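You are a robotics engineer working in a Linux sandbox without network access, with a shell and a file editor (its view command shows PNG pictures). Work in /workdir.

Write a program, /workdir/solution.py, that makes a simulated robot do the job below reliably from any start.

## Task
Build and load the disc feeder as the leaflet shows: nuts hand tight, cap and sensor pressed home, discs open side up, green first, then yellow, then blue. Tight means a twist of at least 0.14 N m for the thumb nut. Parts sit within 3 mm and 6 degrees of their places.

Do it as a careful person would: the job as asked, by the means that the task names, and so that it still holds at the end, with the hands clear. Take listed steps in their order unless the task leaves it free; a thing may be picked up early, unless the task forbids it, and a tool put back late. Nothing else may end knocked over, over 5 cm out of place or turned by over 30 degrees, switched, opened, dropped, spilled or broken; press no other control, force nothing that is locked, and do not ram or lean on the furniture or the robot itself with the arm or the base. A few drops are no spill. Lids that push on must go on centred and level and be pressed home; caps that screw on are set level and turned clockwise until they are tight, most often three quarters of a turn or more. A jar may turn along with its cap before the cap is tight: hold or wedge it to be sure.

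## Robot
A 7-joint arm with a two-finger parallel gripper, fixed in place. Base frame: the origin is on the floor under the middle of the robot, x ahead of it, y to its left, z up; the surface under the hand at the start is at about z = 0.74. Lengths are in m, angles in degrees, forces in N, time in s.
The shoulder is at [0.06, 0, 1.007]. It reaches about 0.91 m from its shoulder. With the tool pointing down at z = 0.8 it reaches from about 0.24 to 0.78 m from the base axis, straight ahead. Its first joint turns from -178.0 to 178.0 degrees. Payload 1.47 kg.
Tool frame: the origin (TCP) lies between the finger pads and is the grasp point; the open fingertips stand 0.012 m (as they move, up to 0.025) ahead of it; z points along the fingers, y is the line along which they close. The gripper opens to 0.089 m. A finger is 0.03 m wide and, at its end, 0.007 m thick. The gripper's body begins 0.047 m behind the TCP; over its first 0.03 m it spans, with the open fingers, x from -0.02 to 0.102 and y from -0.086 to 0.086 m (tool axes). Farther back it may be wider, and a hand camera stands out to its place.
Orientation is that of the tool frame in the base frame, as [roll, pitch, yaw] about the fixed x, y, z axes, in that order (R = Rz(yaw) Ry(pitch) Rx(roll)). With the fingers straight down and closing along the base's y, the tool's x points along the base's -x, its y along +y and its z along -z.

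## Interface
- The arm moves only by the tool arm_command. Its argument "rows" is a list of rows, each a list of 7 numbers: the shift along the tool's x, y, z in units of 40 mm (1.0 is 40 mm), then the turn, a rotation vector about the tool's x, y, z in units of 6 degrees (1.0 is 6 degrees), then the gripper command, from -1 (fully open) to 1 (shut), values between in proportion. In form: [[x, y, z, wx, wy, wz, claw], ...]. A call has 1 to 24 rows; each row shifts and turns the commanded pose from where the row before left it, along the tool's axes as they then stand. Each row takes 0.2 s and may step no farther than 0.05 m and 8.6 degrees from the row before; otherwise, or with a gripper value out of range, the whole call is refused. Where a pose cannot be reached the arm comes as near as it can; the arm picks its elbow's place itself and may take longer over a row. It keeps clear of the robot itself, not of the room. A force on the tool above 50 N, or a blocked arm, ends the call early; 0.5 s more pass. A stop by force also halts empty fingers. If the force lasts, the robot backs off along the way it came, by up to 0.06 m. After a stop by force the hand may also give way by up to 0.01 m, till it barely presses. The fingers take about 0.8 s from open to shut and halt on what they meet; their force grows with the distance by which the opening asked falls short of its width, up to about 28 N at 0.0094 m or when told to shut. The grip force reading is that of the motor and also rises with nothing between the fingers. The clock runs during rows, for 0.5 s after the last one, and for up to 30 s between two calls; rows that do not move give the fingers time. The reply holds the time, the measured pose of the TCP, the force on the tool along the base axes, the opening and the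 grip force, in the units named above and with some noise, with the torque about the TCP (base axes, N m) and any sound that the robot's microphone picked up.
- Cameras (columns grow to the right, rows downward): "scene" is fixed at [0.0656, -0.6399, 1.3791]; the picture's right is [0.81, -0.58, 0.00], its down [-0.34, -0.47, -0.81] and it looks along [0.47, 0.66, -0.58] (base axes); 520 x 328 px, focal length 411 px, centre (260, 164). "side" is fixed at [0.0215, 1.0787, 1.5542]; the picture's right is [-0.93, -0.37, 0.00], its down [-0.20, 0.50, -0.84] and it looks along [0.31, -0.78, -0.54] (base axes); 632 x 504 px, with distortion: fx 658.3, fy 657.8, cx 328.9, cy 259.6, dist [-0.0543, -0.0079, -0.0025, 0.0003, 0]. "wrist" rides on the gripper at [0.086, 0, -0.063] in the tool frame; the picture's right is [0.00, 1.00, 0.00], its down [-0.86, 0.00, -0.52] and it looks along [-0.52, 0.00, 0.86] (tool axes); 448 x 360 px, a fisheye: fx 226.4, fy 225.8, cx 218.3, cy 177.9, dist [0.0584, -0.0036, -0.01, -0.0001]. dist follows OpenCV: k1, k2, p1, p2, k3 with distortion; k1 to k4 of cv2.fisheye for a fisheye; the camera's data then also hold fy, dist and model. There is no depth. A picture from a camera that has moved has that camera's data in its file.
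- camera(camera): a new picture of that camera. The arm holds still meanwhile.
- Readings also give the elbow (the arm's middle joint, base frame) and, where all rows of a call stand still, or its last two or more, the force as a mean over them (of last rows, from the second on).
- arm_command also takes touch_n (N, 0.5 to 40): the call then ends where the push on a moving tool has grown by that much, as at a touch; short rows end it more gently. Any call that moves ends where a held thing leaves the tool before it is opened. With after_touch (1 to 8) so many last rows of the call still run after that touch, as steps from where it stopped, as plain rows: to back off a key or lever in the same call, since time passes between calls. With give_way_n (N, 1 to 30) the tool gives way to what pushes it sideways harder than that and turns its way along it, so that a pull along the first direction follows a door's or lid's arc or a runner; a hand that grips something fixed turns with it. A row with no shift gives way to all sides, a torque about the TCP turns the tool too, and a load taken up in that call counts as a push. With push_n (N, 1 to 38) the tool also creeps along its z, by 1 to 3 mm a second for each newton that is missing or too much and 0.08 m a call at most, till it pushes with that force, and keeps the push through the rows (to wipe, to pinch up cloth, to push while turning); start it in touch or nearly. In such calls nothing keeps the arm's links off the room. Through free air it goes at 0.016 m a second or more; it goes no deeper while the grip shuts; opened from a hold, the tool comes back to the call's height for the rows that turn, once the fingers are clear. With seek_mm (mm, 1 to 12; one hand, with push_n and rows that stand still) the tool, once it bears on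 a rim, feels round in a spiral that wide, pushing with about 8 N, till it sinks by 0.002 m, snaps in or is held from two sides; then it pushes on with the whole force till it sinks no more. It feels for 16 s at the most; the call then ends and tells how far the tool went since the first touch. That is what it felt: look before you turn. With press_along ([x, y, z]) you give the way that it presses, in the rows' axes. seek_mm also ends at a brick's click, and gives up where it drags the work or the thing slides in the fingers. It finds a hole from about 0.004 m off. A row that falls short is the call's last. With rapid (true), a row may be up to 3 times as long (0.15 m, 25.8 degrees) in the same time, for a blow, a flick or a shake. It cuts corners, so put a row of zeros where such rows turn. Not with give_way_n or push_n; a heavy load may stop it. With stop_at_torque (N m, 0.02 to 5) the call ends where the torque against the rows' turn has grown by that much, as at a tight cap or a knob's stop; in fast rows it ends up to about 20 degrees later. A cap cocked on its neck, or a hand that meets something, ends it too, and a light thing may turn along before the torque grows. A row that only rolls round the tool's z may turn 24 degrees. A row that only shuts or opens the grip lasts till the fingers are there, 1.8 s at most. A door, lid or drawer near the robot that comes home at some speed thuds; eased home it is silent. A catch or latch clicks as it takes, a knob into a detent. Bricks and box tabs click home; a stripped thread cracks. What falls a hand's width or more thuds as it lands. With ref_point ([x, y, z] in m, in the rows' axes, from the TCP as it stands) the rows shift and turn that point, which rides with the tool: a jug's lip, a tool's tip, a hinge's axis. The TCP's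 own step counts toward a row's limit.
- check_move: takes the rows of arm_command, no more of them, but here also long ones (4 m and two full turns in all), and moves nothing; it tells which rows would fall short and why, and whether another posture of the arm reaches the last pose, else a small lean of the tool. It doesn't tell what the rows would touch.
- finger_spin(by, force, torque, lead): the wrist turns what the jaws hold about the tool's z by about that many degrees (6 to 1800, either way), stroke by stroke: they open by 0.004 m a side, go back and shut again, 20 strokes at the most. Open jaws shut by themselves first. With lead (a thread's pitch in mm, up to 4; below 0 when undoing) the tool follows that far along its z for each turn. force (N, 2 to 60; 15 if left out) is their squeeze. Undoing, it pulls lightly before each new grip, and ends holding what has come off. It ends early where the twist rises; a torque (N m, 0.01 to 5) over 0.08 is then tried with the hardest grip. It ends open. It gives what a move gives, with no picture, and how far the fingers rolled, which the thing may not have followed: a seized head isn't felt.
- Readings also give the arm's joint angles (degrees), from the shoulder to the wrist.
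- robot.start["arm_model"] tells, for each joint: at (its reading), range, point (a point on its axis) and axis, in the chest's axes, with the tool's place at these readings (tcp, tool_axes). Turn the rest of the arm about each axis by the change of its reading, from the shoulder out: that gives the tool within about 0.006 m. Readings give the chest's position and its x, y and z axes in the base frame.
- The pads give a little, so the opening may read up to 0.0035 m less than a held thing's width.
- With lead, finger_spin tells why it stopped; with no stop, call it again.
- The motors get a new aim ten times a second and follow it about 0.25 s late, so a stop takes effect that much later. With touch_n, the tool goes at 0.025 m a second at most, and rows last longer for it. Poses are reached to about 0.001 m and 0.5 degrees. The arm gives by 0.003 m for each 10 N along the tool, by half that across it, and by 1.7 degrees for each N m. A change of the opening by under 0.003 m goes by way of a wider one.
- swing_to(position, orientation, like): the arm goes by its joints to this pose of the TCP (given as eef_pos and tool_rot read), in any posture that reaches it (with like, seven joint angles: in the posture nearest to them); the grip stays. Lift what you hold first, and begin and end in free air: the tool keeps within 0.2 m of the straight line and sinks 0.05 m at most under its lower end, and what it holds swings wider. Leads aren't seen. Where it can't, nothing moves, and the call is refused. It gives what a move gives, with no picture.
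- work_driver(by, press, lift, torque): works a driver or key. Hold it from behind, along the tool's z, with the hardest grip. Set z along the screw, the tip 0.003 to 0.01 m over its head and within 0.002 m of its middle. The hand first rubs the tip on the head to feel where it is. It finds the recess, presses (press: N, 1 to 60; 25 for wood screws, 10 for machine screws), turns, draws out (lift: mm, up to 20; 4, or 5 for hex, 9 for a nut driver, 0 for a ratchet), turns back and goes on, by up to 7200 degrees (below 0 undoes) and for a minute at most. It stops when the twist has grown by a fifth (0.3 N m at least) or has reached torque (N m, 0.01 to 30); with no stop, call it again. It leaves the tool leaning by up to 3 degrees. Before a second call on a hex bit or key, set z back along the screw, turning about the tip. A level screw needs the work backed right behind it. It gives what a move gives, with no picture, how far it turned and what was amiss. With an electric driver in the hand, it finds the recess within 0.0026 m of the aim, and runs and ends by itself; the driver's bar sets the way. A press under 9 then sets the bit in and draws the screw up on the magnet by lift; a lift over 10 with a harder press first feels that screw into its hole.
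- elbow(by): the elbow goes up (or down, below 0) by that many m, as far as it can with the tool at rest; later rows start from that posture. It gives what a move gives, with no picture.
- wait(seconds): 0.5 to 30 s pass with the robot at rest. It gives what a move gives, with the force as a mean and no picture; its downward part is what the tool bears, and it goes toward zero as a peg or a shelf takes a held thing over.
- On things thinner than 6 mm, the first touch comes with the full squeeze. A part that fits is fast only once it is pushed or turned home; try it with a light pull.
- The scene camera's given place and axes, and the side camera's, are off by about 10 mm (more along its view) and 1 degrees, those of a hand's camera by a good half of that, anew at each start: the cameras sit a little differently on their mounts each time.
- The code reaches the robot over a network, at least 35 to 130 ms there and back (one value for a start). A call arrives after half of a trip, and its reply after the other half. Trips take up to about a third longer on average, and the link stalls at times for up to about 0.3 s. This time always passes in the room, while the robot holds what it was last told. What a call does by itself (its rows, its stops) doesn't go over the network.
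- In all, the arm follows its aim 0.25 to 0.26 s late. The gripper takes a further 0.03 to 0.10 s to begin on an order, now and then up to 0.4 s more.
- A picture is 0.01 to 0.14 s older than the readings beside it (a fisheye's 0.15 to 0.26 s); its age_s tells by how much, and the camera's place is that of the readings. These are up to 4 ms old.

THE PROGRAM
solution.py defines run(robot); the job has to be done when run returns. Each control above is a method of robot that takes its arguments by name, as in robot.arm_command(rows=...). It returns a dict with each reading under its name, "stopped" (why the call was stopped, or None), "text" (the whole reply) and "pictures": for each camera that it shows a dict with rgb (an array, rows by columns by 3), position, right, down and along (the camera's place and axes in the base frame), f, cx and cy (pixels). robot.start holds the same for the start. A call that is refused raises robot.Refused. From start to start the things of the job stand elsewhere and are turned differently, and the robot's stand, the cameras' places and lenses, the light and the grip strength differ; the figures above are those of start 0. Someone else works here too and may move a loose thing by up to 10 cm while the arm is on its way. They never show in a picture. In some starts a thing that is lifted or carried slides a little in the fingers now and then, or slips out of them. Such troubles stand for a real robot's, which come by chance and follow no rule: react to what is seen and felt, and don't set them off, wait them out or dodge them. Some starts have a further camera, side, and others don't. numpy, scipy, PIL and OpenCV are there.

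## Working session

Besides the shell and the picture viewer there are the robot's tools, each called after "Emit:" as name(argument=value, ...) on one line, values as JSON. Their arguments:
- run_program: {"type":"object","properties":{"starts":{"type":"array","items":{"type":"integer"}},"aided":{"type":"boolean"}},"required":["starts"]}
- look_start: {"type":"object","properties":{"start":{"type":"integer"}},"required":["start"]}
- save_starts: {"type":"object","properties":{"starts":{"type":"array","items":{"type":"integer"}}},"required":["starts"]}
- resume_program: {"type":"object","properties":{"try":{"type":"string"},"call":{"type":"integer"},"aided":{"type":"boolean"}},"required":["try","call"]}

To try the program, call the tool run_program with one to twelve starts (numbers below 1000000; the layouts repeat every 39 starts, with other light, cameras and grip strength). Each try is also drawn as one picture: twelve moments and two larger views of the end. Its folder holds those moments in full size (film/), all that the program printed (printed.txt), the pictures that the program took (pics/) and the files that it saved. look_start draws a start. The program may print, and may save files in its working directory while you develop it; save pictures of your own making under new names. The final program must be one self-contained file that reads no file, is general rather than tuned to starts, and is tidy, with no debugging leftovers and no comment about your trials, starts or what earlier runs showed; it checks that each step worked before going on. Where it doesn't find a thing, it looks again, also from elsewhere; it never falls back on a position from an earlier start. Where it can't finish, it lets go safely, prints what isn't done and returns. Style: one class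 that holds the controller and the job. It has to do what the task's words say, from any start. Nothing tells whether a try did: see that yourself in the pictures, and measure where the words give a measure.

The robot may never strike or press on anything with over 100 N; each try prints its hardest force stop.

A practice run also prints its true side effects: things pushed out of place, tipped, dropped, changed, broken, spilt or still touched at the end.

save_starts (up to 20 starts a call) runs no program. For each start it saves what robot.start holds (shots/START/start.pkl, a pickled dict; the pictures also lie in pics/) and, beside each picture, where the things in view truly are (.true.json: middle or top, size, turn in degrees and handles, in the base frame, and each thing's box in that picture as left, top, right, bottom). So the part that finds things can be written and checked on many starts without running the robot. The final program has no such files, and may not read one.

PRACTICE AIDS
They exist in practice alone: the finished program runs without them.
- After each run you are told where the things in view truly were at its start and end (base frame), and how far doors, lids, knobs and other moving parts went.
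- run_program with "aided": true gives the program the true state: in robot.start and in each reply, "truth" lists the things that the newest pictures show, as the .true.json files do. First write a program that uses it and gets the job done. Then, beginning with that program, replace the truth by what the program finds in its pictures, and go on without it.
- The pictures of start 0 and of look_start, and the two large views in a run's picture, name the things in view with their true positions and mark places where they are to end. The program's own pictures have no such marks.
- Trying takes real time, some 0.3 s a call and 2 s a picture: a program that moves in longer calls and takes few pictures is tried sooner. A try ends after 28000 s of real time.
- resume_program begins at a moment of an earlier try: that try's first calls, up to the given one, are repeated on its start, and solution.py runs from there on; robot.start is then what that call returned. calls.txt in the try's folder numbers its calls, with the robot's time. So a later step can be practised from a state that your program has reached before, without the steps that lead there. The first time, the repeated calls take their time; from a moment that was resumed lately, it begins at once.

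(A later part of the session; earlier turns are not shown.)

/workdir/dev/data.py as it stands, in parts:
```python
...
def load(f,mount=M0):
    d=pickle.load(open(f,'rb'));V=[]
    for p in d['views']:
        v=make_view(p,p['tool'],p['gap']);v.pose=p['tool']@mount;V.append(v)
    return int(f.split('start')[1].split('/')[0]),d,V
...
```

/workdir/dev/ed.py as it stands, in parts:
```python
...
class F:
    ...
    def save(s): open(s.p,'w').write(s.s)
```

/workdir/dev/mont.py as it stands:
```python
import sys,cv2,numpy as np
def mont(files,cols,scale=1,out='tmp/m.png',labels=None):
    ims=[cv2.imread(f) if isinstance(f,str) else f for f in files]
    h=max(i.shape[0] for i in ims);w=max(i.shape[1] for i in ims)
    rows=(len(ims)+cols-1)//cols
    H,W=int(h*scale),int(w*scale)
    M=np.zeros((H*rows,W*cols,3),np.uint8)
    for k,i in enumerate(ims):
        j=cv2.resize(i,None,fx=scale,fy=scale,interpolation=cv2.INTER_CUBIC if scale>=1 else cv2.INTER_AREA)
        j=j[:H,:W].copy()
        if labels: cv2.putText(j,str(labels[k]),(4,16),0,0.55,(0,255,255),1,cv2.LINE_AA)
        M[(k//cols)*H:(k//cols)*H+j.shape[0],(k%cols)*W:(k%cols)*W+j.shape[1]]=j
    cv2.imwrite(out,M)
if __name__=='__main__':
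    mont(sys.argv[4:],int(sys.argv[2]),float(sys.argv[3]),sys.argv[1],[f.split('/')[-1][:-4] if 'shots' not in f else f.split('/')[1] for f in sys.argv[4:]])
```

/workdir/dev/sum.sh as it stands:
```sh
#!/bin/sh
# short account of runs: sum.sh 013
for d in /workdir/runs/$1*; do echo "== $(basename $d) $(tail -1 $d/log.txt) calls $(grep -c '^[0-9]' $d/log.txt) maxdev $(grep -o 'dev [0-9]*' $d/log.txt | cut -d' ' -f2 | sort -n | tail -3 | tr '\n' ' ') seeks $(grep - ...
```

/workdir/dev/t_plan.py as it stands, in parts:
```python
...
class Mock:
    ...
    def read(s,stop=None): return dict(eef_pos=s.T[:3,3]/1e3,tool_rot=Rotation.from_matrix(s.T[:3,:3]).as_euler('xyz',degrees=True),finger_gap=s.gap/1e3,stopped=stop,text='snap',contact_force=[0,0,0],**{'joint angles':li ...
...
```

Emit:
run_program(starts=[46,76,57,52,60,70,50,42,43,44,47,54])

```text
start 46: the program ran to its end; ended at 1048 s after 523 calls; force stops 0; side effects: none; picture: runs/027_start46/film.png
truly, at the start (base frame, m): pusher block middle [0.398, 0.748, 0.759], turned 52.0 degrees; air cylinder middle [0.294, 0.355, 0.76], turned 20.0 degrees; magazine bridge middle [0.651, 0.202, 0.752], turned -37.0 degrees; magazine tube middle [0.492, 0.035, 0.78], turned 135.0 degrees; test disc middle [0.144, 0.373, 0.752], turned 64.0 degrees; test disc middle [0.082, 0.433, 0.752], turned -56.0 degrees; test disc middle [0.545, 0.43, 0.752], turned 130.0 degrees; light sensor middle [0.604, 0.377, 0.757], turned 11.0 degrees; thumb nut middle [0.574, 0.011, 0.746], turned 158.0 degrees; thumb nut middle [0.671, 0.071, 0.75], turned 29.0 degrees; pivot cap middle [0.16, 0.529, 0.751], turned -151.0 degrees; kitting tray middle [0.246, 0.529, 0.746], turned -45.0 degrees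; linen tray middle [0.045, 0.688, 0.755], turned -45.0 degrees
truly, at the end (base frame, m): pusher block middle [0.464, 0.347, 0.773], turned -45.0 degrees; air cylinder middle [0.411, 0.4, 0.787], turned -45.0 degrees; magazine bridge middle [0.506, 0.305, 0.789], turned -45.0 degrees; magazine tube middle [0.506, 0.305, 0.827], turned 165.0 degrees; test disc middle [0.507, 0.305, 0.766], turned -59.0 degrees; test disc middle [0.506, 0.305, 0.79], turned 165.0 degrees; test disc middle [0.506, 0.305, 0.814], turned 37.0 degrees; light sensor middle [0.586, 0.289, 0.771], turned -45.0 degrees; thumb nut middle [0.54, 0.339, 0.803], turned 124.0 degrees; thumb nut middle [0.471, 0.27, 0.803], turned 41.0 degrees; pivot cap middle [0.371, 0.44, 0.794], turned 75.0 degrees; kitting tray middle [0.656, 0.139, 0.746], turned -40.0 degrees; leaflet middle [0.656, 0.577, 0.873], turned -46.0 degrees; kitting tray middle [0.246, 0.529, 0.746], turned -45.0 degrees
The feeder is built and loaded.

start 76: the program ran to its end; ended at 1242 s after 676 calls; force stops 0; side effects: none; picture: runs/027_start76/film.png
truly, at the start (base frame, m): pusher block middle [0.541, 0.361, 0.759], turned -108.0 degrees; air cylinder middle [0.38, 0.13, 0.757], turned -122.0 degrees; magazine bridge middle [0.689, -0.054, 0.752], turned 136.0 degrees; magazine tube middle [0.767, 0.146, 0.78], turned 117.0 degrees; test disc middle [0.716, 0.208, 0.752], turned 126.0 degrees; test disc middle [0.405, 0.457, 0.756], turned -48.0 degrees; test disc middle [0.66, 0.261, 0.752], turned -114.0 degrees; light sensor middle [0.784, -0.06, 0.761], turned -1.0 degrees; thumb nut middle [0.5, 0.008, 0.746], turned 26.0 degrees; thumb nut middle [0.892, 0.052, 0.746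], turned 24.0 degrees; pivot cap middle [0.534, 0.541, 0.748], turned 57.0 degrees; kitting tray middle [0.755, -0.051, 0.746], turned -45.0 degrees
truly, at the end (base frame, m): pusher block middle [0.57, 0.17, 0.773], turned -45.0 degrees; air cylinder middle [0.517, 0.223, 0.787], turned -45.0 degrees; magazine bridge middle [0.612, 0.128, 0.789], turned 135.0 degrees; magazine tube middle [0.613, 0.128, 0.827], turned 117.0 degrees; test disc middle [0.613, 0.128, 0.766], turned 100.0 degrees; test disc middle [0.612, 0.128, 0.79], turned -154.0 degrees; test disc middle [0.614, 0.128, 0.814], turned -157.0 degrees; light sensor middle [0.692, 0.112, 0.771], turned -45.0 degrees; thumb nut middle [0.577, 0.093, 0.803], turned 35.0 degrees; thumb nut middle [0.646, 0.163, 0.803], turned 16.0 degrees; pivot cap middle [0.477, 0.263, 0.794], turned 149.0 degrees; kitting tray middle [0.755, -0.051, 0.746], turned -45.0 degrees; leaflet middle [0.799, 0.354, 0.873], turned -50.0 degrees; kitting tray middle [0.349, 0.386, 0.746], turned -43.0 degrees
first nut: the first nut is not where it was
The feeder is built and loaded.

start 57: the program ran to its end; ended at 1369 s after 671 calls; force stops 0; side effects: none; picture: runs/027_start57/film.png
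truly, at the start (base frame, m): pusher block middle [0.187, 0.378, 0.759], turned 122.0 degrees; air cylinder middle [0.103, 0.632, 0.761], turned 132.0 degrees; magazine bridge middle [0.535, 0.28, 0.752], turned -42.0 degrees; magazine tube middle [0.533, 0.445, 0.78], turned -144.0 degrees; test disc middle [0.328, 0.797, 0.752], turned -87.0 degrees; test disc middle [0.053, 0.586, 0.756], turned -81.0 degrees; test disc middle [0.403, 0.587, 0.752], turned 28.0 degrees; light sensor middle [0.507, 0.142, 0.761], turned 60.0 degrees; thumb nut middle [0.317, 0.345, 0.746], turned -110.0 degrees; thumb nut middle [0.317, 0.227, 0.746], turned -34.0 degrees; pivot cap middle [0.22, 0.716, 0.751], turned -48.0 degrees; kitting tray middle [0.536, 0.217, 0.746], turned -45.0 degrees; kitting tray middle [0.124, 0.641, 0.746], turned -48.0 degrees; leaflet middle [0.605, 0.597, 0.873], turned -44.0 degrees
truly, at the end (base frame, m): pusher block middle [0.358, 0.453, 0.773], turned -45.0 degrees; air cylinder middle [0.305, 0.507, 0.787], turned -45.0 degrees; magazine bridge middle [0.399, 0.411, 0.789], turned -45.0 degrees; magazine tube middle [0.4, 0.411, 0.827], turned -115.0 degrees; test disc middle [0.342, 0.863, 0.752], turned -86.0 degrees; test disc middle [0.053, 0.586, 0.756], turned -81.0 degrees; test disc middle [0.403, 0.587, 0.752], turned 28.0 degrees; light sensor middle [0.48, 0.395, 0.771], turned -45.0 degrees; thumb nut middle [0.434, 0.445, 0.803], turned -139.0 degrees; thumb nut middle [0.365, 0.376, 0.803], turned -51.0 degrees; pivot cap middle [0.264, 0.546, 0.794], turned -151.0 degrees; kitting tray middle [0.124, 0.641, 0.746], turned -48.0 degrees; leaflet middle [0.605, 0.597, 0.873], turned -44.0 degrees; linen tray middle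 [-0.062, 0.794, 0.755], turned -45.0 degrees
green disc: the green disc is not where it was
green disc: the hand has no room to grip the green disc
green disc: the hand has no room to grip the green disc
green disc: the hand has no room to grip the green disc
green disc: the hand has no room to grip the green disc
green disc: the hand has no room to grip the green disc
green disc: the hand has no room to grip the green disc
green disc: the hand has no room to grip the green disc
green disc: the hand has no room to grip the green disc
green disc: the hand has no room to grip the green disc
green disc: the hand has no room to grip the green disc
green disc: the hand has no room to grip the green disc
green disc: the hand has no room to grip the green disc
green disc: the hand has no room to grip the green disc
green disc: the hand has no room to grip the green disc
green disc: the hand has no room to grip the green disc
Stopped: the green disc could not be fitted. Not fitted: green disc, yellow disc, blue disc.

start 52: the program ran to its end; ended at 1143 s after 606 calls; force stops 0; side effects: none; picture: runs/027_start52/film.png
truly, at the start (base frame, m): pusher block middle [0.148, 0.439, 0.763], turned -121.0 degrees; air cylinder middle [0.155, 0.542, 0.761], turned 126.0 degrees; magazine bridge middle [0.579, 0.14, 0.752], turned 160.0 degrees; magazine tube middle [0.726, 0.271, 0.78], turned 117.0 degrees; test disc middle [0.325, 0.266, 0.752], turned -155.0 degrees; test disc middle [0.266, 0.688, 0.752], turned -16.0 degrees; test disc middle [0.222, 0.274, 0.752], turned -15.0 degrees; light sensor middle [0.365, 0.183, 0.757], turned 160.0 degrees; thumb nut middle [0.275, 0.219, 0.746], turned 72.0 degrees; thumb nut middle [0.685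, 0.129, 0.75], turned -149.0 degrees; pivot cap middle [0.219, 0.584, 0.751], turned 120.0 degrees; kitting tray middle [0.567, 0.118, 0.746], turned -47.0 degrees
truly, at the end (base frame, m): pusher block middle [0.393, 0.347, 0.773], turned -45.0 degrees; air cylinder middle [0.34, 0.401, 0.787], turned -45.0 degrees; magazine bridge middle [0.435, 0.305, 0.789], turned 135.0 degrees; magazine tube middle [0.435, 0.305, 0.827], turned 128.0 degrees; test disc middle [0.436, 0.305, 0.766], turned 123.0 degrees; test disc middle [0.436, 0.306, 0.79], turned -127.0 degrees; test disc middle [0.436, 0.306, 0.814], turned -123.0 degrees; light sensor middle [0.515, 0.289, 0.771], turned -45.0 degrees; thumb nut middle [0.47, 0.339, 0.803], turned 51.0 degrees; thumb nut middle [0.4, 0.27, 0.803], turned -80.0 degrees; pivot cap middle [0.3, 0.44, 0.794], turned 180.0 degrees; kitting tray middle [0.567, 0.118, 0.746], turned -47.0 degrees; leaflet middle [0.568, 0.513, 0.873], turned -42.0 degrees; kitting tray middle [0.153, 0.533, 0.746], turned -46.0 degrees
yellow disc: the yellow disc is not where it was
The feeder is built and loaded.

start 60: the program ran to its end; ended at 1314 s after 578 calls; force stops 0; side effects: none; picture: runs/027_start60/film.png
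truly, at the start (base frame, m): pusher block middle [0.186, 0.533, 0.763], turned -36.0 degrees; air cylinder middle [0.242, 0.616, 0.761], turned 97.0 degrees; magazine bridge middle [0.684, 0.225, 0.752], turned -42.0 degrees; magazine tube middle [0.473, 0.1, 0.78], turned 88.0 degrees; test disc middle [0.318, 0.395, 0.752], turned -54.0 degrees; test disc middle [0.334, 0.538, 0.756], turned -111.0 degrees; test disc middle [0.483, 0.7, 0.752], turned -19.0 degrees; light sensor middle [0.623, 0.146, 0.761], turned 36.0 degrees; thumb nut middle [0.387, 0.278, 0.746], turned 50.0 degrees; thumb nut middle [0.792, 0.295, 0.746], turned -6.0 degrees; pivot cap middle [0.363, 0.331, 0.748], turned -172.0 degrees
truly, at the end (base frame, m): pusher block middle [0.5, 0.382, 0.773], turned -45.0 degrees; air cylinder middle [0.446, 0.436, 0.787], turned -45.0 degrees; magazine bridge middle [0.541, 0.341, 0.789], turned -45.0 degrees; magazine tube middle [0.541, 0.341, 0.827], turned 103.0 degrees; test disc middle [0.54, 0.342, 0.766], turned -174.0 degrees; test disc middle [0.541, 0.34, 0.79], turned 147.0 degrees; test disc middle [0.541, 0.34, 0.814], turned -122.0 degrees; light sensor middle [0.622, 0.325, 0.771], turned -45.0 degrees; thumb nut middle [0.506, 0.305, 0.803], turned 38.0 degrees; thumb nut middle [0.576, 0.375, 0.803], turned -5.0 degrees; pivot cap middle [0.406, 0.475, 0.794], turned -83.0 degrees; kitting tray middle [0.685, 0.161, 0.746], turned -45.0 degrees; leaflet middle [0.788, 0.51, 0.873], turned -47.0 degrees; kitting tray middle [0.276, 0.58, 0.746], turned -40.0 degrees
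bridge: the held thing left the tool; the commanded pose is now the measured one
first nut: the first nut is not where it was
The feeder is built and loaded.

start 70: the program ran to its end; ended at 1226 s after 607 calls; force stops 0; side effects: none; picture: runs/027_start70/film.png
truly, at the start (base frame, m): pusher block middle [0.365, 0.152, 0.759], turned -46.0 degrees; air cylinder middle [0.27, 0.137, 0.757], turned -83.0 degrees; magazine bridge middle [0.437, -0.218, 0.752], turned 93.0 degrees; magazine tube middle [0.689, -0.332, 0.78], turned 55.0 degrees; test disc middle [0.344, 0.343, 0.756], turned -91.0 degrees; test disc middle [0.486, 0.377, 0.756], turned -43.0 degrees; test disc middle [0.545, 0.236, 0.756], turned 26.0 degrees; light sensor middle [0.378, -0.026, 0.757], turned 168.0 degrees; thumb nut middle [0.311, -0.238, 0.75], turned 109.0 degrees; thumb nut middle [0.325, -0.035, 0.746], turned 23.0 degrees; pivot cap middle [0.272, 0.02, 0.748], turned -170.0 degrees; leaflet middle [0.784, 0.014, 0.873], turned -106.0 degrees; kitting tray middle [0.43, -0.258, 0.746], turned -93.0 degrees; kitting tray middle [0.451, 0.319, 0.746], turned -94.0 degrees
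truly, at the end (base frame, m): pusher block middle [0.473, 0.017, 0.773], turned -90.0 degrees; air cylinder middle [0.473, 0.093, 0.787], turned -90.0 degrees; magazine bridge middle [0.474, -0.042, 0.789], turned 90.0 degrees; magazine tube middle [0.474, -0.042, 0.827], turned 85.0 degrees; test disc middle [0.473, -0.041, 0.766], turned 124.0 degrees; test disc middle [0.475, -0.042, 0.79], turned -178.0 degrees; test disc middle [0.473, -0.043, 0.814], turned -97.0 degrees; light sensor middle [0.519, -0.11, 0.771], turned -90.0 degrees; thumb nut middle [0.424, -0.042, 0.803], turned 90.0 degrees; thumb nut middle [0.522, -0.042, 0.803], turned 23.0 degrees; pivot cap middle [0.473, 0.149, 0.794], turned -75.0 degrees; kitting tray middle [0.43, -0.259, 0.746], turned -93.0 degrees; leaflet middle [0.784, 0.014, 0.873], turned -106.0 degrees; kitting tray middle [0.451, 0.319, 0.746], turned -94.0 degrees
cap: the cap is not where it was
The feeder is built and loaded.

start 50: the program ran to its end; ended at 1284 s after 691 calls; force stops 0; side effects: none; picture: runs/027_start50/film.png
truly, at the start (base frame, m): pusher block middle [0.114, 0.624, 0.763], turned -30.0 degrees; air cylinder middle [0.186, 0.55, 0.761], turned -117.0 degrees; magazine bridge middle [0.518, 0.18, 0.752], turned -40.0 degrees; magazine tube middle [0.328, 0.235, 0.78], turned -131.0 degrees; test disc middle [0.206, 0.272, 0.752], turned -137.0 degrees; test disc middle [0.32, 0.699, 0.752], turned -35.0 degrees; test disc middle [0.276, 0.308, 0.752], turned -43.0 degrees; light sensor middle [0.268, 0.218, 0.757], turned 122.0 degrees; thumb nut middle [0.358, 0.151, 0.746], turned 170.0 degrees; thumb nut middle [0.379, 0.203, 0.746], turned 137.0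 degrees; pivot cap middle [0.314, 0.542, 0.748], turned -115.0 degrees; kitting tray middle [0.52, 0.116, 0.746], turned -43.0 degrees
truly, at the end (base frame, m): pusher block middle [0.358, 0.382, 0.773], turned -45.0 degrees; air cylinder middle [0.305, 0.436, 0.787], turned -45.0 degrees; magazine bridge middle [0.4, 0.34, 0.789], turned -45.0 degrees; magazine tube middle [0.399, 0.34, 0.827], turned -131.0 degrees; test disc middle [0.402, 0.34, 0.766], turned -57.0 degrees; test disc middle [0.399, 0.34, 0.79], turned 27.0 degrees; test disc middle [0.399, 0.341, 0.814], turned 36.0 degrees; light sensor middle [0.48, 0.325, 0.771], turned -45.0 degrees; thumb nut middle [0.365, 0.305, 0.803], turned 134.0 degrees; thumb nut middle [0.434, 0.375, 0.803], turned 179.0 degrees; pivot cap middle [0.264, 0.475, 0.794], turned -28.0 degrees; kitting tray middle [0.52, 0.116, 0.746], turned -43.0 degrees; leaflet middle [0.605, 0.457, 0.873], turned -53.0 degrees; kitting tray middle [0.124, 0.56, 0.746], turned -49.0 degrees
sensor: the arm fell short
The green disc still lies 1.6 mm off its place.
The feeder is built and loaded.

start 42: the program ran to its end; ended at 947 s after 487 calls; force stops 0; side effects: none; picture: runs/027_start42/film.png
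truly, at the start (base frame, m): pusher block middle [0.188, 0.443, 0.759], turned 46.0 degrees; air cylinder middle [0.189, 0.617, 0.761], turned -49.0 degrees; magazine bridge middle [0.639, 0.304, 0.752], turned -46.0 degrees; magazine tube middle [0.587, 0.156, 0.784], turned -129.0 degrees; test disc middle [0.499, 0.559, 0.752], turned -153.0 degrees; test disc middle [0.289, 0.647, 0.756], turned 37.0 degrees; test disc middle [0.102, 0.463, 0.752], turned -40.0 degrees; light sensor middle [0.393, 0.282, 0.757], turned 74.0 degrees; thumb nut middle [0.493, 0.1, 0.746], turned 179.0 degrees; thumb nut middle [0.573, 0.495, 0.746], turned -79.0 degrees; pivot cap middle [0.322, 0.33, 0.748], turned 76.0 degrees; kitting tray middle [0.635, 0.24, 0.746], turned -49.0 degrees
truly, at the end (base frame, m): pusher block middle [0.429, 0.453, 0.773], turned -45.0 degrees; air cylinder middle [0.375, 0.506, 0.787], turned -45.0 degrees; magazine bridge middle [0.471, 0.411, 0.789], turned -45.0 degrees; magazine tube middle [0.47, 0.411, 0.827], turned -100.0 degrees; test disc middle [0.47, 0.412, 0.766], turned -114.0 degrees; test disc middle [0.471, 0.411, 0.79], turned 103.0 degrees; test disc middle [0.47, 0.411, 0.814], turned 8.0 degrees; light sensor middle [0.551, 0.395, 0.771], turned -45.0 degrees; thumb nut middle [0.505, 0.445, 0.803], turned -152.0 degrees; thumb nut middle [0.436, 0.376, 0.803], turned -155.0 degrees; pivot cap middle [0.335, 0.546, 0.794], turned 166.0 degrees; kitting tray middle [0.635, 0.24, 0.746], turned -49.0 degrees; leaflet middle [0.618, 0.653, 0.873], turned -47.0 degrees; kitting tray middle [0.209, 0.634, 0.746], turned -46.0 degrees
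The feeder is built and loaded.

start 43: the program ran to its end; ended at 8 s after 4 calls; force stops 0; side effects: none; picture: runs/027_start43/film.png
truly, at the start (base frame, m): pusher block middle [0.184, 0.368, 0.759], turned -166.0 degrees; air cylinder middle [-0.104, 0.421, 0.761], turned 68.0 degrees; magazine bridge middle [0.385, 0.584, 0.752], turned -4.0 degrees; magazine tube middle [0.19, 0.625, 0.78], turned -46.0 degrees; test disc middle [0.111, 0.638, 0.752], turned 94.0 degrees; test disc middle [-0.097, 0.671, 0.752], turned 30.0 degrees; test disc middle [0.044, 0.67, 0.752], turned 75.0 degrees; light sensor middle [0.373, 0.433, 0.761], turned -137.0 degrees; thumb nut middle [0.453, 0.337, 0.746], turned 117.0 degrees; thumb nut middle [0.265, 0.668, 0.746], turned 159.0 degrees; pivot cap middle [0.111, 0.326, 0.748], turned 87.0 degrees; kitting tray middle [-0.166, 0.484, 0.746], turned -2.0 degrees; linen tray middle [-0.405, 0.468, 0.755], turned 0.0 degrees
truly, at the end (base frame, m): pusher block middle [0.184, 0.368, 0.759], turned -166.0 degrees; air cylinder middle [-0.104, 0.421, 0.761], turned 68.0 degrees; magazine bridge middle [0.385, 0.584, 0.752], turned -4.0 degrees; magazine tube middle [0.19, 0.625, 0.78], turned -46.0 degrees; test disc middle [0.111, 0.638, 0.752], turned 94.0 degrees; test disc middle [-0.097, 0.671, 0.752], turned 30.0 degrees; test disc middle [0.044, 0.67, 0.752], turned 75.0 degrees; light sensor middle [0.373, 0.433, 0.761], turned -137.0 degrees; thumb nut middle [0.453, 0.337, 0.746], turned 117.0 degrees; thumb nut middle [0.265, 0.668, 0.746], turned 159.0 degrees; pivot cap middle [0.111, 0.326, 0.748], turned 87.0 degrees; kitting tray middle [-0.166, 0.484, 0.746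], turned -2.0 degrees
Stopped: the arm fell short. Not fitted: pusher, cylinder, sensor, bridge, cap, first nut, second nut, tube, green disc, yellow disc, blue disc.

start 44: the program ran to its end; ended at 1021 s after 529 calls; force stops 0; side effects: none; picture: runs/027_start44/film.png
truly, at the start (base frame, m): pusher block middle [0.137, 0.659, 0.763], turned 151.0 degrees; air cylinder middle [0.182, 0.393, 0.757], turned 175.0 degrees; magazine bridge middle [0.27, 0.26, 0.748], turned -110.0 degrees; magazine tube middle [0.632, 0.318, 0.78], turned 34.0 degrees; test disc middle [0.301, 0.633, 0.752], turned -64.0 degrees; test disc middle [0.037, 0.583, 0.756], turned 129.0 degrees; test disc middle [0.043, 0.463, 0.756], turned 111.0 degrees; light sensor middle [0.524, 0.104, 0.761], turned -145.0 degrees; thumb nut middle [0.538, 0.309, 0.75], turned 176.0 degrees; thumb nut middle [0.712, 0.249, 0.746], turned 50.0 degrees; pivot cap middle [0.024, 0.691, 0.748], turned -133.0 degrees; kitting tray middle [0.09, 0.579, 0.746], turned -47.0 degrees
truly, at the end (base frame, m): pusher block middle [0.323, 0.417, 0.773], turned -45.0 degrees; air cylinder middle [0.269, 0.471, 0.787], turned -45.0 degrees; magazine bridge middle [0.364, 0.376, 0.789], turned -45.0 degrees; magazine tube middle [0.365, 0.376, 0.827], turned 50.0 degrees; test disc middle [0.365, 0.376, 0.766], turned -33.0 degrees; test disc middle [0.364, 0.375, 0.79], turned 170.0 degrees; test disc middle [0.365, 0.375, 0.814], turned 155.0 degrees; light sensor middle [0.445, 0.36, 0.771], turned -45.0 degrees; thumb nut middle [0.33, 0.341, 0.803], turned -73.0 degrees; thumb nut middle [0.399, 0.41, 0.803], turned 66.0 degrees; pivot cap middle [0.229,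 0.511, 0.794], turned 62.0 degrees; kitting tray middle [0.508, 0.197, 0.746], turned -45.0 degrees; kitting tray middle [0.09, 0.579, 0.746], turned -47.0 degrees; leaflet middle [0.481, 0.679, 0.873], turned -41.0 degrees
first nut: the first nut is not where it was
The feeder is built and loaded.

start 47: the program ran to its end; ended at 1145 s after 583 calls; force stops 0; side effects: none; picture: runs/027_start47/film.png
truly, at the start (base frame, m): pusher block middle [0.166, 0.484, 0.763], turned -18.0 degrees; air cylinder middle [0.262, 0.352, 0.757], turned -40.0 degrees; magazine bridge middle [0.383, 0.215, 0.748], turned 79.0 degrees; magazine tube middle [0.658, 0.198, 0.784], turned 127.0 degrees; test disc middle [0.204, 0.33, 0.752], turned 126.0 degrees; test disc middle [0.086, 0.401, 0.752], turned -111.0 degrees; test disc middle [0.418, 0.577, 0.752], turned 121.0 degrees; light sensor middle [0.514, 0.427, 0.757], turned -36.0 degrees; thumb nut middle [0.458, 0.073, 0.746], turned -169.0 degrees; thumb nut middle [0.595, 0.125, 0.75], turned 94.0 degrees; pivot cap middle [0.056, 0.464, 0.748], turned -105.0 degrees
truly, at the end (base frame, m): pusher block middle [0.429, 0.382, 0.773], turned -45.0 degrees; air cylinder middle [0.376, 0.436, 0.787], turned -45.0 degrees; magazine bridge middle [0.47, 0.341, 0.789], turned 135.0 degrees; magazine tube middle [0.47, 0.34, 0.827], turned 148.0 degrees; test disc middle [0.473, 0.34, 0.766], turned 14.0 degrees; test disc middle [0.47, 0.34, 0.79], turned 115.0 degrees; test disc middle [0.472, 0.341, 0.814], turned -32.0 degrees; light sensor middle [0.551, 0.325, 0.771], turned -45.0 degrees; thumb nut middle [0.505, 0.375, 0.803], turned 176.0 degrees; thumb nut middle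 [0.436, 0.305, 0.803], turned 109.0 degrees; pivot cap middle [0.335, 0.475, 0.794], turned -60.0 degrees; kitting tray middle [0.613, 0.136, 0.746], turned -43.0 degrees; leaflet middle [0.598, 0.613, 0.873], turned -43.0 degrees; kitting tray middle [0.201, 0.579, 0.746], turned -41.0 degrees
pusher: the held thing left the tool; the commanded pose is now the measured one
tube: the tube is not where it was
The feeder is built and loaded.

start 54: the program ran to its end; ended at 998 s after 519 calls; force stops 0; side effects: none; picture: runs/027_start54/film.png
truly, at the start (base frame, m): pusher block middle [0.317, 0.328, 0.759], turned 104.0 degrees; air cylinder middle [0.691, 0.379, 0.757], turned 74.0 degrees; magazine bridge middle [0.583, -0.235, 0.752], turned -88.0 degrees; magazine tube middle [0.56, -0.335, 0.784], turned 101.0 degrees; test disc middle [0.409, -0.021, 0.752], turned -4.0 degrees; test disc middle [0.647, 0.12, 0.752], turned -168.0 degrees; test disc middle [0.471, 0.264, 0.756], turned 110.0 degrees; light sensor middle [0.338, -0.189, 0.757], turned 103.0 degrees; thumb nut middle [0.448, -0.32, 0.75], turned 153.0 degrees; thumb nut middle [0.387, 0.052, 0.746], turned 104.0 degrees; pivot cap middle [0.392, 0.423, 0.748], turned -77.0 degrees; kitting tray middle [0.537, -0.279, 0.746], turned -91.0 degrees; leaflet middle [0.843, 0.036, 0.873], turned -94.0 degrees; kitting tray middle [0.498, 0.3, 0.746], turned -90.0 degrees
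truly, at the end (base frame, m): pusher block middle [0.524, 0.017, 0.773], turned -90.0 degrees; air cylinder middle [0.524, 0.093, 0.787], turned -90.0 degrees; magazine bridge middle [0.523, -0.042, 0.789], turned -90.0 degrees; magazine tube middle [0.523, -0.042, 0.827], turned 131.0 degrees; test disc middle [0.523, -0.041, 0.766], turned -109.0 degrees; test disc middle [0.523, -0.041, 0.79], turned 86.0 degrees; test disc middle [0.524, -0.043, 0.814], turned -13.0 degrees; light sensor middle [0.569, -0.11, 0.771], turned -90.0 degrees; thumb nut middle [0.474, -0.042, 0.803], turned -178.0 degrees; thumb nut middle [0.572, -0.042, 0.803], turned 70.0 degrees; pivot cap middle [0.523, 0.149, 0.794], turned 103.0 degrees; kitting tray middle [0.537, -0.279, 0.746], turned -91.0 degrees; kitting tray middle [0.498, 0.3, 0.746], turned -90.0 degrees; leaflet middle [0.843, 0.036, 0.873], turned -94.0 degrees
green disc: the green disc is not where it was
The feeder is built and loaded.
```

```bash
cd /workdir; dev/sum.sh 027 200 10; cat runs/027_start43/log.txt; cat runs/027_start43/calls.txt | cut -c1-300
```

```text
== 027_start42 cpu 147.04 calls 327 maxdev 5 5 5  seeks 1
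== 027_start43 cpu 1.77 calls 4 maxdev  seeks 0
2 swing_to REFUSED it found no way there; nothing moved
3 travel<hover<look_from 6 [-163.7 411.2 1078.3] gap 88.7 SHORT 
4 withdraw<work<run 4 {'touch_n': 15} [-162. 411.7 1136.4] gap 88.7 SHORT 
== 027_start44 cpu 174.57 calls 354 maxdev 9 11 12  seeks 1
 # MISHAP first nut the first nut is not where it was
 # fallen first nut [((0.84), (0.18), (0.62), ([475., 262., 749.]), 0), ((0.84), (0.18), (0.62), ([475., 262., 749.]), 0), ((0.84), (0.18), (0.62), ([475., 262., 749.]), 0)]
441 set_fingers<release<put 2 [363.6 376.5 893.6] gap 85.0 heard: thud
== 027_start46 cpu 169.81 calls 355 maxdev 12 12 21  seeks 2
 # park [252.39 499.39 772.55] lean 47.50 part lean 2.59
95 park<install<work 5 {'touch_n': 3} [251.6 499.7 779.1] gap 41.4 STOP stopped in row 5: the force on the tool changed by as much as was asked
434 set_fingers<release<put 2 [506.1 304.5 895.1] gap 84.3 heard: thud
== 027_start47 cpu 252.22 calls 381 maxdev 12 12 17  seeks 1
84 travel<bring<put [412.1 394.1 839.8] gap 30.1 STOP the held thing left the tool
 # MISHAP pusher the held thing left the tool
 # fallen pusher [((0.73), (0.17), (0.47), ([418., 392., 773.]), 15), ((0.73), (0.17), (0.47), ([418., 392., 773.]), 15), ((0.73), (0.17), (0.47), ([418., 392., 773.]), 15)]
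 # MISHAP tube the tube is not where it was
 # fallen tube [((0.59), (0.16), (1.0), ([583., 167., 783.]), 0), ((0.59), (0.16), (1.0), ([583., 167., 783.]), 0), ((0.59), (0.16), (1.0), ([583., 167., 783.]), 0)]
 # park [175.83 523.94 775.98] lean 0.00 part lean 0.02
462 park<install<work 5 {'touch_n': 3} [176.2 523.6 777. ] gap 39.9 STOP stopped in row 5: the force on the tool changed by as much as was asked
497 set_fingers<release<put 2 [470.6 339. 893.6] gap 85.3 heard: thud
== 027_start50 cpu 177.34 calls 472 maxdev 8 8 12  seeks 5
 # MISHAP sensor the arm fell short
 # park [486.4 55.36 783.85] lean 0.00 part lean 0.61
454 set_fingers<release<put 2 [398.3 340.6 893.3] gap 85.3 heard: thud
 # park [528.08 154.07 815.6 ] lean 0.00 part lean 0.47
 # park [174.94 561.63 771.74] lean 10.00 part lean 0.05
616 park<install<work 5 {'touch_n': 3} [175. 562.4 772.9] gap 40.3 STOP stopped in row 5: the force on the tool changed by as much as was asked
== 027_start52 cpu 224.66 calls 417 maxdev 12 12 15  seeks 1
 # park [538.66 130.21 791.21] lean 60.00 part lean 0.70
357 park<install<work 5 {'touch_n': 3} [538.5 130.1 791.3] gap 49.5 STOP stopped in row 5: the force on the tool changed by as much as was asked
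 # MISHAP yellow disc the yellow disc is not where it was
 # fallen yellow disc [((0.84), (1.46), (0.54), ([258., 758., 752.]), 0), ((0.85), (1.47), (0.54), ([258., 758., 752.]), 0), ((0.85), (1.47), (0.54), ([258., 758., 752.]), 0)]
 # park [154.15 502.42 773.46] lean 27.50 part lean 0.49
524 park<install<work 5 {'touch_n': 3} [154. 502.4 773.7] gap 39.8 STOP stopped in row 5: the force on the tool changed by as much as was asked
== 027_start54 cpu 170.99 calls 344 maxdev 27 31 31  seeks 1
 # MISHAP green disc the green disc is not where it was
 # fallen green disc [((0.82), (1.33), (0.54), ([330., 39., 752.]), 0), ((0.82), (1.33), (0.52), ([330., 39., 752.]), 0), ((0.82), (1.33), (0.52), ([330., 39., 752.]), 0)]
434 set_fingers<release<put 2 [522.9 -41.2 894.2] gap 84.2 heard: thud
== 027_start57 cpu 332.58 calls 406 maxdev 9 11 11  seeks 2
 # MISHAP green disc the green disc is not where it was
 # fallen green disc [((0.86), (0.27), (0.61), ([342., 864., 751.]), 0), ((0.86), (0.27), (0.59), ([342., 864., 751.]), 0), ((0.86), (0.27), (0.59), ([342., 864., 751.]), 0)]
 # MISHAP green disc the hand has no room to grip the green disc
 # fallen green disc [((0.8), (0.33), (0.59), ([342., 864., 751.]), 0), ((0.81), (0.22), (0.59), ([342., 864., 751.]), 0), ((0.8), (0.33), (0.59), ([342., 864., 751.]), 0)]
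 # MISHAP green disc the hand has no room to grip the green disc
 # fallen green disc [((0.83), (0.36), (0.58), ([341., 864., 751.]), 0), ((0.83), (0.37), (0.59), ([342., 864., 751.]), 0), ((0.83), (0.37), (0.59), ([342., 864., 751.]), 0)]
 # MISHAP green disc the hand has no room to grip the green disc
 # fallen green disc [((0.84), (0.38), (0.56), ([342., 864., 751.]), 0), ((0.82), (0.37), (0.58), ([342., 864., 751.]), 0), ((0.83), (0.38), (0.58), ([342., 864., 751.]), 0)]
 # MISHAP green disc the hand has no room to grip the green disc
 # fallen green disc [((0.82), (0.36), (0.57), ([341., 864., 751.]), 0), ((0.82), (0.36), (0.57), ([341., 864., 751.]), 0), ((0.83), (0.36), (0.58), ([341., 864., 751.]), 0)]
== 027_start60 cpu 239.12 calls 384 maxdev 6 6 8  seeks 1
177 travel<bring<put [671.7 240.7 815. ] gap 45.8 STOP the held thing left the tool
 # MISHAP bridge the held thing left the tool
 # fallen bridge [((0.85), (0.19), (0.78), ([686., 225., 751.]), 0), ((0.85), (0.19), (0.78), ([686., 225., 751.]), 0), ((0.85), (0.19), (0.78), ([686., 225., 751.]), 0)]
 # MISHAP first nut the first nut is not where it was
 # fallen first nut [((0.73), (0.19), (0.75), ([368., 359., 746.]), 0), ((0.73), (0.19), (0.75), ([368., 359., 746.]), 0), ((0.73), (0.19), (0.74), ([368., 359., 746.]), 0)]
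 # park [259.81 507.51 773.29] lean 35.00 part lean 1.00
532 park<install<work 5 {'touch_n': 3} [260. 507.2 774.4] gap 39.3 STOP stopped in row 5: the force on the tool changed by as much as was asked
== 027_start70 cpu 242.68 calls 412 maxdev 9 10 14  seeks 2
 # MISHAP cap the cap is not where it was
 # fallen cap [((0.65), (0.1), (0.43), ([290., -46., 747.]), 0), ((0.65), (0.1), (0.43), ([290., -46., 747.]), 0), ((0.65), (0.1), (0.44), ([290., -46., 747.]), 0)]
 # park [467.08 271.57 769.71] lean 0.00 part lean 1.40
 # park [ 483.96 -258.83 791.98] lean 52.50 part lean 0.52
440 park<install<work 5 {'touch_n': 3} [ 485.3 -259.3 791.5] gap 49.5 STOP stopped in row 5: the force on the tool changed by as much as was asked
== 027_start76 cpu 241.59 calls 463 maxdev 8 9 12  seeks 3
 # park [569.73 -1.12 773.75] lean 10.00 part lean 0.01
 # park [384.43 377.27 770.57] lean 0.00 part lean 1.61
 # MISHAP first nut the first nut is not where it was
 # fallen first nut [((0.75), (0.2), (0.75), ([505., -43., 747.]), 0), ((0.75), (0.2), (0.75), ([505., -43., 747.]), 0), ((0.75), (0.2), (0.75), ([505., -43., 747.]), 0)]
 # park [381.21 373.44 778.52] lean 42.50 part lean 0.26
 # park [711.39 -57.66 793.76] lean 10.00 part lean 0.05
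592 set_fingers<release<put 2 [612.3 127.5 894.9] gap 84.9 heard: thud
1 find_feeder<explore<work 3  [-149.8  381.1 1089. ] F [ 0.  -0.5 -0.9] gap 88.7 J [143  -9 -22 106  -3  82 -58]   
2 swing_to REFUSED it found no way there; nothing moved
3 travel<hover<look_from 6  [-163.7  411.2 1078.3] F [-0.7  0.  -0.8] gap 88.7 J [161  -6 -40 104  -4  78 -39]  SHORT 
4 withdraw<work<run 4 {'touch_n': 15} [-162.   411.7 1136.4] F [-0.2 -0.2  0.2] gap 88.7 J [166  -4 -45  93  -4  87 -40]  SHORT 
cpu 1.77
1 1.2 s arm_command
2 5.0 s arm_command
3 8.2 s arm_command
```

View /workdir/runs/027_start43/film.png

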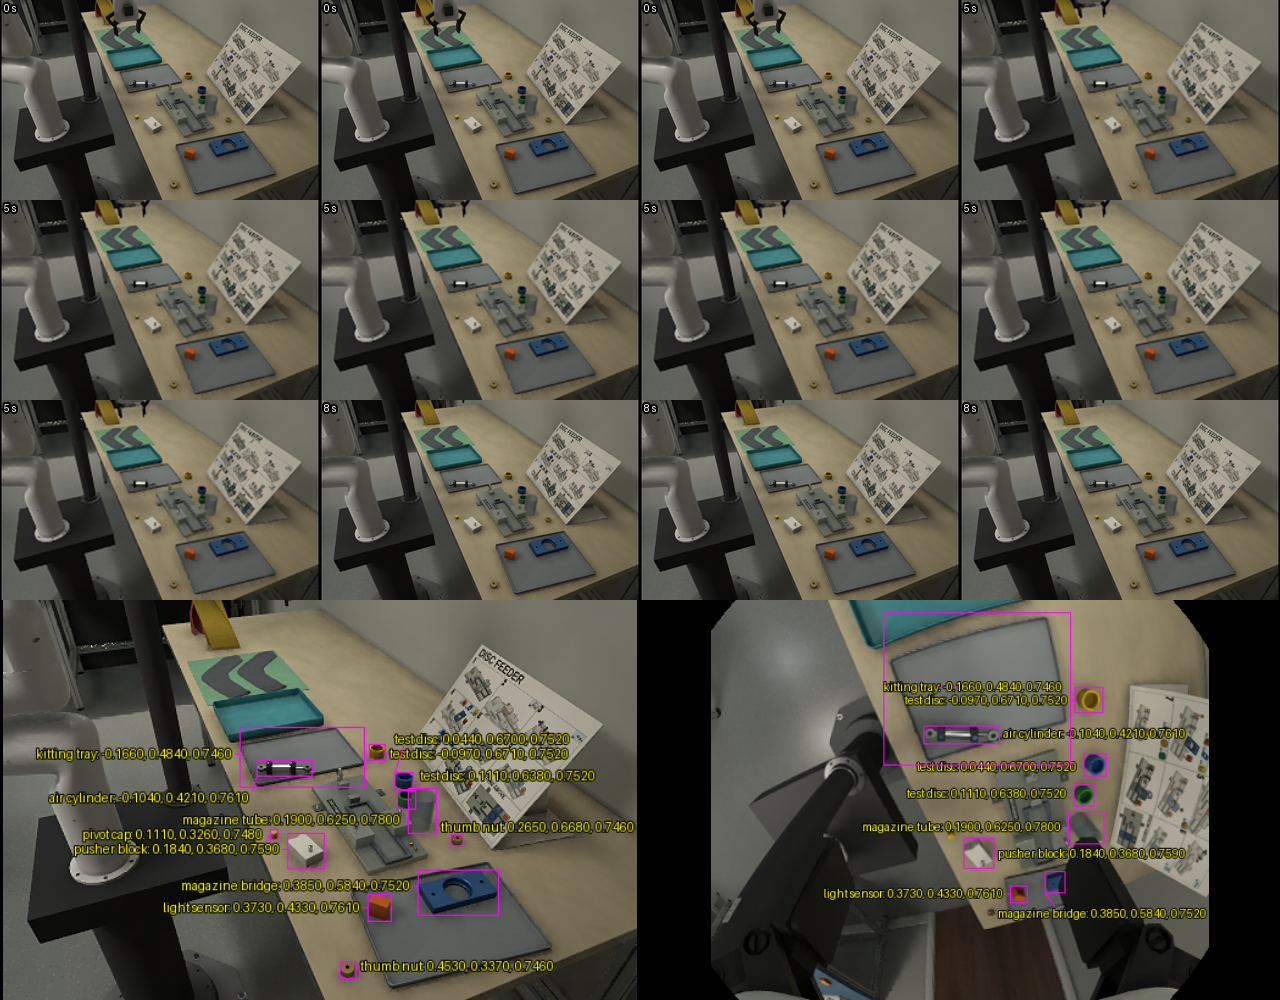

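```bash
cd /workdir && grep -n "home green\|pressed" runs/027_start47/log.txt runs/027_start50/log.txt; grep -B12 -A6 "MISHAP" runs/027_start50/log.txt | cut -c1-250; python3 - <<'EOF'
import pickle
FE=pickle.load(open('/workdir/tmp/feed0.pkl','rb'))
import numpy as np
for k in range(39):
    _,x,y,yaw=FE[k]; s=pickle.load(open(f'/workdir/shots/{k}/start.pkl','rb'))
    print(k,round(np.degrees(np.arctan2(y,x-.06))),round(np.hypot(x-.06,y),2),round(yaw),s['eef_pos'],s['joint angles'])
EOF
```

```text
runs/027_start47/log.txt:590:  # home green disc 0.80 [ 1.46  0.58 -2.38] 0.28
runs/027_start50/log.txt:551:  # home green disc 0.81 [ 4.53  1.62 -2.01] 0.68
runs/027_start50/log.txt:585:  # pressed [ 0.69  0.53 -0.27] 4.53 1.62
runs/027_start50/log.txt:595:  # home green disc 0.80 [ 1.2   1.22 -1.08] 0.48
runs/027_start50/log.txt:603:  # pressed [ 0.25  0.68 -0.47] 1.20 1.22
runs/027_start50/log.txt:613:  # home green disc 0.71 [1.21 1.19 0.08] 0.43
runs/027_start50/log.txt:621:  # pressed [ 0.64  0.28 -0.27] 1.21 1.19
runs/027_start50/log.txt:631:  # home green disc 0.73 [ 1.2   0.91 -2.14] 0.42
runs/027_start50/log.txt:639:  # pressed [ 0.45  0.47 -0.37] 1.20 0.91
runs/027_start50/log.txt:649:  # home green disc 0.77 [ 1.16  1.06 -1.28] 0.40
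  view 31 check_hold<bring<put
  # hold 0.96 [-0.    0.01 -0.05] [-0. -0. -0.] <
  # hold 0.96 [-0.05  0.02 -0.05] [ 0.   -0.08 -0.01] 
170 bring<put<install   [480.  324.8 804.4] F [ 0.1 -0.4 -0.7] gap 32.1 J [ 37  24   1 114  -1  41  -7]   dev 2
  view 32 check_hold<bring<put
  # hold 0.89 [0.   0.01 0.02] [-0.  0. -0.] <
  # hold 0.91 [0.01 0.03 0.04] [-0.    0.05 -0.01] 
173 press<seat<put 10 {'push_n': 6} [480.3 324.5 799.3] F [-2.1 -1.8  3.4] gap 32.1 J [ 36  24   1 114  -1  41  -7]   
  # seat [-0.18  0.17  5.85] False
174 press<seat<put 6 {'push_n': 25, 'seek_mm': 3} [479.1 321.7 798.8] F [-3.3 -4.9 24.2] gap 32.1 J [ 34  23   3 118   3  36  -6]   
  # seek [-0.66 -0.21  5.46] False
175 put<install<work 3  [475.4 323.1 802.4] F [-0.7  0.1 -0.3] gap 32.1 J [ 36  24   2 115  -1  42  -6]   
  # MISHAP sensor the arm fell short
177 recover<install<work 2 {'touch_n': 15} [477.  322.  812.8] F [ 0.8  0.5 -0.8] gap 32.1 J [ 36  23   2 114  -1  43  -7]   
178 travel<bring<put   [475.4 323.2 829.2] F [-0.1 -0.1 -1.5] gap 32.1 J [ 36  21   2 114  -1  46  -6]   dev 0
179 travel<bring<put   [479.8 324.4 828.8] F [0.4 0.3 1. ] gap 32.1 J [ 36  21   2 114  -1  45  -7]   dev 2
180 travel<bring<put   [480.2 324.8 816.7] F [-1.1  0.4 -0.8] gap 32.1 J [ 36  23   2 114  -1  43  -6]   dev 2
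  view 33 check_hold<bring<put
  # hold 0.96 [-0.    0.   -0.06] [ 0. -0. -0.] <
0 9 0.42 270 [0.4517, 0.1013, 1.0123] [86.0, -31.8, -58.8, 122.6, -27.6, 76.8, -141.7]
1 19 0.38 270 [0.4239, 0.3248, 1.0173] [39.9, 1.9, 1.9, 106.4, -0.1, 71.7, -138.2]
2 -38 0.47 270 [0.4914, -0.0522, 1.0308] [82.0, -39.4, -68.2, 113.3, -36.3, 84.9, -156.9]
3 50 0.58 315 [0.397, 0.1913, 1.1081] [67.6, -20.5, -30.5, 111.0, -10.2, 86.9, -140.7]
4 82 0.52 0 [-0.1312, 0.3691, 1.0546] [116.2, -12.4, 1.1, 115.6, 0.2, 76.7, -62.8]
5 58 0.48 315 [0.4294, 0.2368, 1.0126] [35.0, -7.4, -2.2, 117.4, -0.3, 69.9, -147.1]
6 34 0.49 315 [0.3779, 0.1024, 1.1125] [70.8, -36.5, -35.5, 117.7, -20.3, 93.1, -140.1]
7 40 0.52 315 [0.0719, 0.3698, 1.0623] [87.6, -21.2, 0.4, 122.3, 0.2, 78.9, -92.0]
8 45 0.53 315 [0.2575, 0.296, 1.058] [56.1, -24.0, 0.1, 125.4, 0.1, 78.7, -123.7]
9 53 0.58 315 [0.0988, 0.399, 1.0787] [83.9, -15.1, 0.4, 114.2, 0.1, 80.8, -95.6]
10 46 0.58 315 [0.4139, 0.1394, 1.0049] [70.4, -25.8, -41.8, 128.8, -17.8, 71.9, -142.7]
11 51 0.48 315 [0.439, 0.031, 1.0885] [81.5, -41.1, -52.5, 113.9, -31.5, 93.4, -145.1]
12 28 0.52 315 [0.2325, 0.4488, 1.0625] [67.1, 0.2, 1.9, 101.0, 0.0, 78.8, -111.0]
13 46 0.48 315 [0.3931, 0.2442, 1.0472] [44.9, -13.0, -7.7, 117.3, -1.8, 75.6, -142.2]
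14 30 0.5 315 [0.2422, 0.4388, 1.0069] [65.5, -0.3, 2.0, 110.7, 0.0, 69.6, -112.5]
15 1 0.46 270 [0.407, -0.1518, 1.0972] [-36.7, -19.4, 10.6, 114.7, 3.5, 84.4, 153.0]
16 -5 0.41 270 [0.3791, 0.0984, 1.1058] [67.8, -36.0, -34.5, 119.1, -19.5, 91.7, -141.9]
17 -46 0.55 225 [0.2121, -0.2977, 1.0606] [-60.4, -28.3, -2.0, 128.2, -1.0, 80.1, 118.0]
18 58 0.53 315 [0.0213, 0.505, 1.0265] [93.6, 5.4, 0.9, 100.7, -0.1, 73.9, -85.5]
19 44 0.54 315 [0.2627, 0.304, 1.0914] [55.7, -21.7, 0.5, 118.0, 0.2, 83.7, -123.9]
20 39 0.48 315 [0.3508, 0.2513, 1.1024] [43.4, -17.9, -2.1, 112.9, -0.6, 85.0, -138.5]
21 38 0.59 315 [0.161, 0.3804, 1.085] [75.2, -16.4, 0.0, 114.4, 0.0, 82.0, -104.9]
22 35 0.49 315 [0.3212, 0.3166, 1.0034] [49.5, -12.6, 0.9, 124.2, 0.2, 68.4, -129.7]
23 51 0.57 315 [0.0414, 0.4249, 1.0477] [92.1, -10.5, 0.4, 114.9, 0.1, 75.6, -87.5]
24 2 0.41 270 [0.38, 0.1167, 1.0599] [75.0, -38.4, -39.7, 126.1, -23.5, 85.7, -136.2]
25 18 0.55 315 [0.412, 0.211, 1.0521] [54.2, -14.4, -20.5, 116.9, -5.1, 76.7, -144.5]
26 -18 0.42 270 [0.371, -0.216, 1.0792] [-38.2, -19.4, 2.8, 118.0, 0.9, 81.4, 144.2]
27 17 0.38 270 [0.4751, 0.0683, 1.0227] [91.1, -36.0, -64.8, 117.6, -32.6, 81.2, -143.1]
28 51 0.48 315 [0.4664, 0.2598, 1.1118] [26.3, 1.6, 6.4, 91.3, -0.2, 87.1, -147.3]
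29 46 0.46 315 [0.389, 0.366, 1.0524] [47.5, 2.4, 0.6, 100.1, 0.0, 77.5, -132.0]
30 -13 0.42 270 [0.4203, -0.1104, 1.0517] [-95.4, -45.9, 54.6, 120.3, 35.8, 90.4, 129.3]
31 4 0.4 270 [0.3834, -0.0799, 1.1123] [-35.1, -28.6, 15.3, 118.8, 7.2, 89.0, 158.3]
32 35 0.49 315 [0.3568, 0.2949, 1.0879] [42.3, -11.7, 2.2, 109.5, 0.4, 82.1, -135.6]
33 37 0.6 315 [0.2448, 0.4703, 1.0592] [68.3, 5.1, 0.3, 95.7, 0.0, 79.2, -111.4]
34 40 0.54 315 [0.3849, 0.3142, 1.0121] [43.2, -4.8, 0.8, 114.9, 0.1, 70.0, -136.0]
35 44 0.54 315 [0.18, 0.3509, 1.1103] [72.0, -20.2, -0.7, 113.6, -0.2, 86.6, -108.6]
36 -12 0.4 270 [0.3979, 0.2369, 1.0995] [46.1, -12.7, -9.6, 108.4, -2.1, 84.1, -143.1]
37 18 0.53 315 [0.3986, -0.1402, 1.0785] [-98.0, -44.4, 50.6, 117.8, 32.9, 93.4, 125.2]
38 47 0.52 315 [0.08, 0.4104, 1.0114] [87.3, -12.7, -0.1, 123.0, 0.0, 69.7, -92.8]
```

```bash
cd /workdir && python3 - <<'EOF'
import re,numpy as np
T={46:(1.5,.5,-45),76:(1.5,0,-45),52:(1,.5,-45),60:(-1,2,-45),70:(0,1,-90),50:(2.5,0,-45),42:(-.5,1.5,-45),44:(.5,.5,-45),47:(2.5,0,-45),54:(0,1,-90)}
for s,(x,y,yaw) in T.items():
    L=open(f'runs/027_start{s}/log.txt').read()
    c,sn=np.cos(np.radians(yaw)),np.sin(np.radians(yaw))
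    print(s,'true',np.round([x*c+y*sn,-x*sn+y*c],1),[l.split('home ')[1] for l in L.split('\n') if 'home' in l and 'disc' in l and '#' in l][-3:])
EOF
cat shots/4/pics/000_scene.json; python3 dev/mont.py 2>/dev/null; python3 - <<'EOF'
from PIL import Image
import glob
ims=[Image.open(f) for k in (4,18,17,0) for f in sorted(glob.glob(f'/workdir/shots/{k}/pics/000_s*.png'))]
W=Image.new('RGB',(640*3,510*3))
for i,im in enumerate(ims): W.paste(im,(640*(i%3),510*(i//3)))
W.save('/workdir/tmp/a.png')
EOF
```

```text
46 true [0.7 1.4] ['green disc 0.82 [ 1.03  1.29 -3.01] 0.36', 'yellow disc 0.89 [ 0.16  0.96 -1.91] 0.19', 'blue disc 0.90 [-0.23  0.57 -2.53] 0.23']
76 true [1.1 1.1] ['green disc 0.91 [ 0.71  0.51 -2.48] 0.07', 'yellow disc 0.95 [ 0.37 -0.45 -2.09] 0.19', 'blue disc 0.79 [ 1.42  2.4  -2.23] 0.30']
52 true [0.4 1.1] ['green disc 0.83 [ 0.19  0.72 -2.35] 0.28', 'yellow disc 0.93 [-0.19  1.21 -1.5 ] 0.81', 'blue disc 0.89 [ 0.07  1.69 -1.85] 0.12']
60 true [-2.1  0.7] ['green disc 0.76 [-1.52  0.61 -1.08] 0.34', 'yellow disc 0.91 [-0.58 -0.22 -2.36] 0.24', 'blue disc 0.77 [ 0.2  -0.41 -0.65] 0.44']
70 true [-1.  0.] ['green disc 0.76 [-1.16  0.03 -2.54] 0.22', 'yellow disc 0.92 [ 0.35  1.39 -1.75] 0.66', 'blue disc 0.83 [ 0.81 -0.3  -1.74] 0.37']
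50 true [1.8 1.8] ['green disc 0.77 [ 1.16  1.06 -1.28] 0.40', 'yellow disc 0.94 [-0.31 -0.   -1.47] 0.33', 'blue disc 0.93 [-0.67  0.66 -2.54] 0.14']
42 true [-1.4  0.7] ['green disc 0.69 [-1.11  0.51 -3.41] 0.14', 'yellow disc 0.95 [-0.18  0.43 -2.07] 0.22', 'blue disc 0.81 [-0.33 -0.2  -2.18] 0.09']
44 true [0.  0.7] ['green disc 0.83 [-0.57  0.42 -2.5 ] 0.27', 'yellow disc 0.92 [-0.12 -0.06 -1.84] 0.29', 'blue disc 0.84 [ 0.36  0.33 -3.09] 0.17']
47 true [1.8 1.8] ['green disc 0.80 [ 1.46  0.58 -2.38] 0.28', 'yellow disc 0.94 [-0.99 -0.58 -1.89] 0.28', 'blue disc 0.86 [ 0.73  1.99 -2.05] 0.11']
54 true [-1.  0.] ['green disc 0.75 [-0.02 -0.53 -2.59] 0.15', 'yellow disc 0.92 [-0.7   0.4  -2.54] 0.17', 'blue disc 0.79 [ 0.69  0.73 -1.31] 0.80']
{"position": [0.6196, -0.2076, 1.8606], "right": [0.8192, 0.5734, 0.0], "down": [0.4533, -0.6476, -0.6125], "along": [-0.3513, 0.5018, -0.7904], "f": 450.6, "cx": 260.0, "cy": 164.0, "age_s": 0.084}
```

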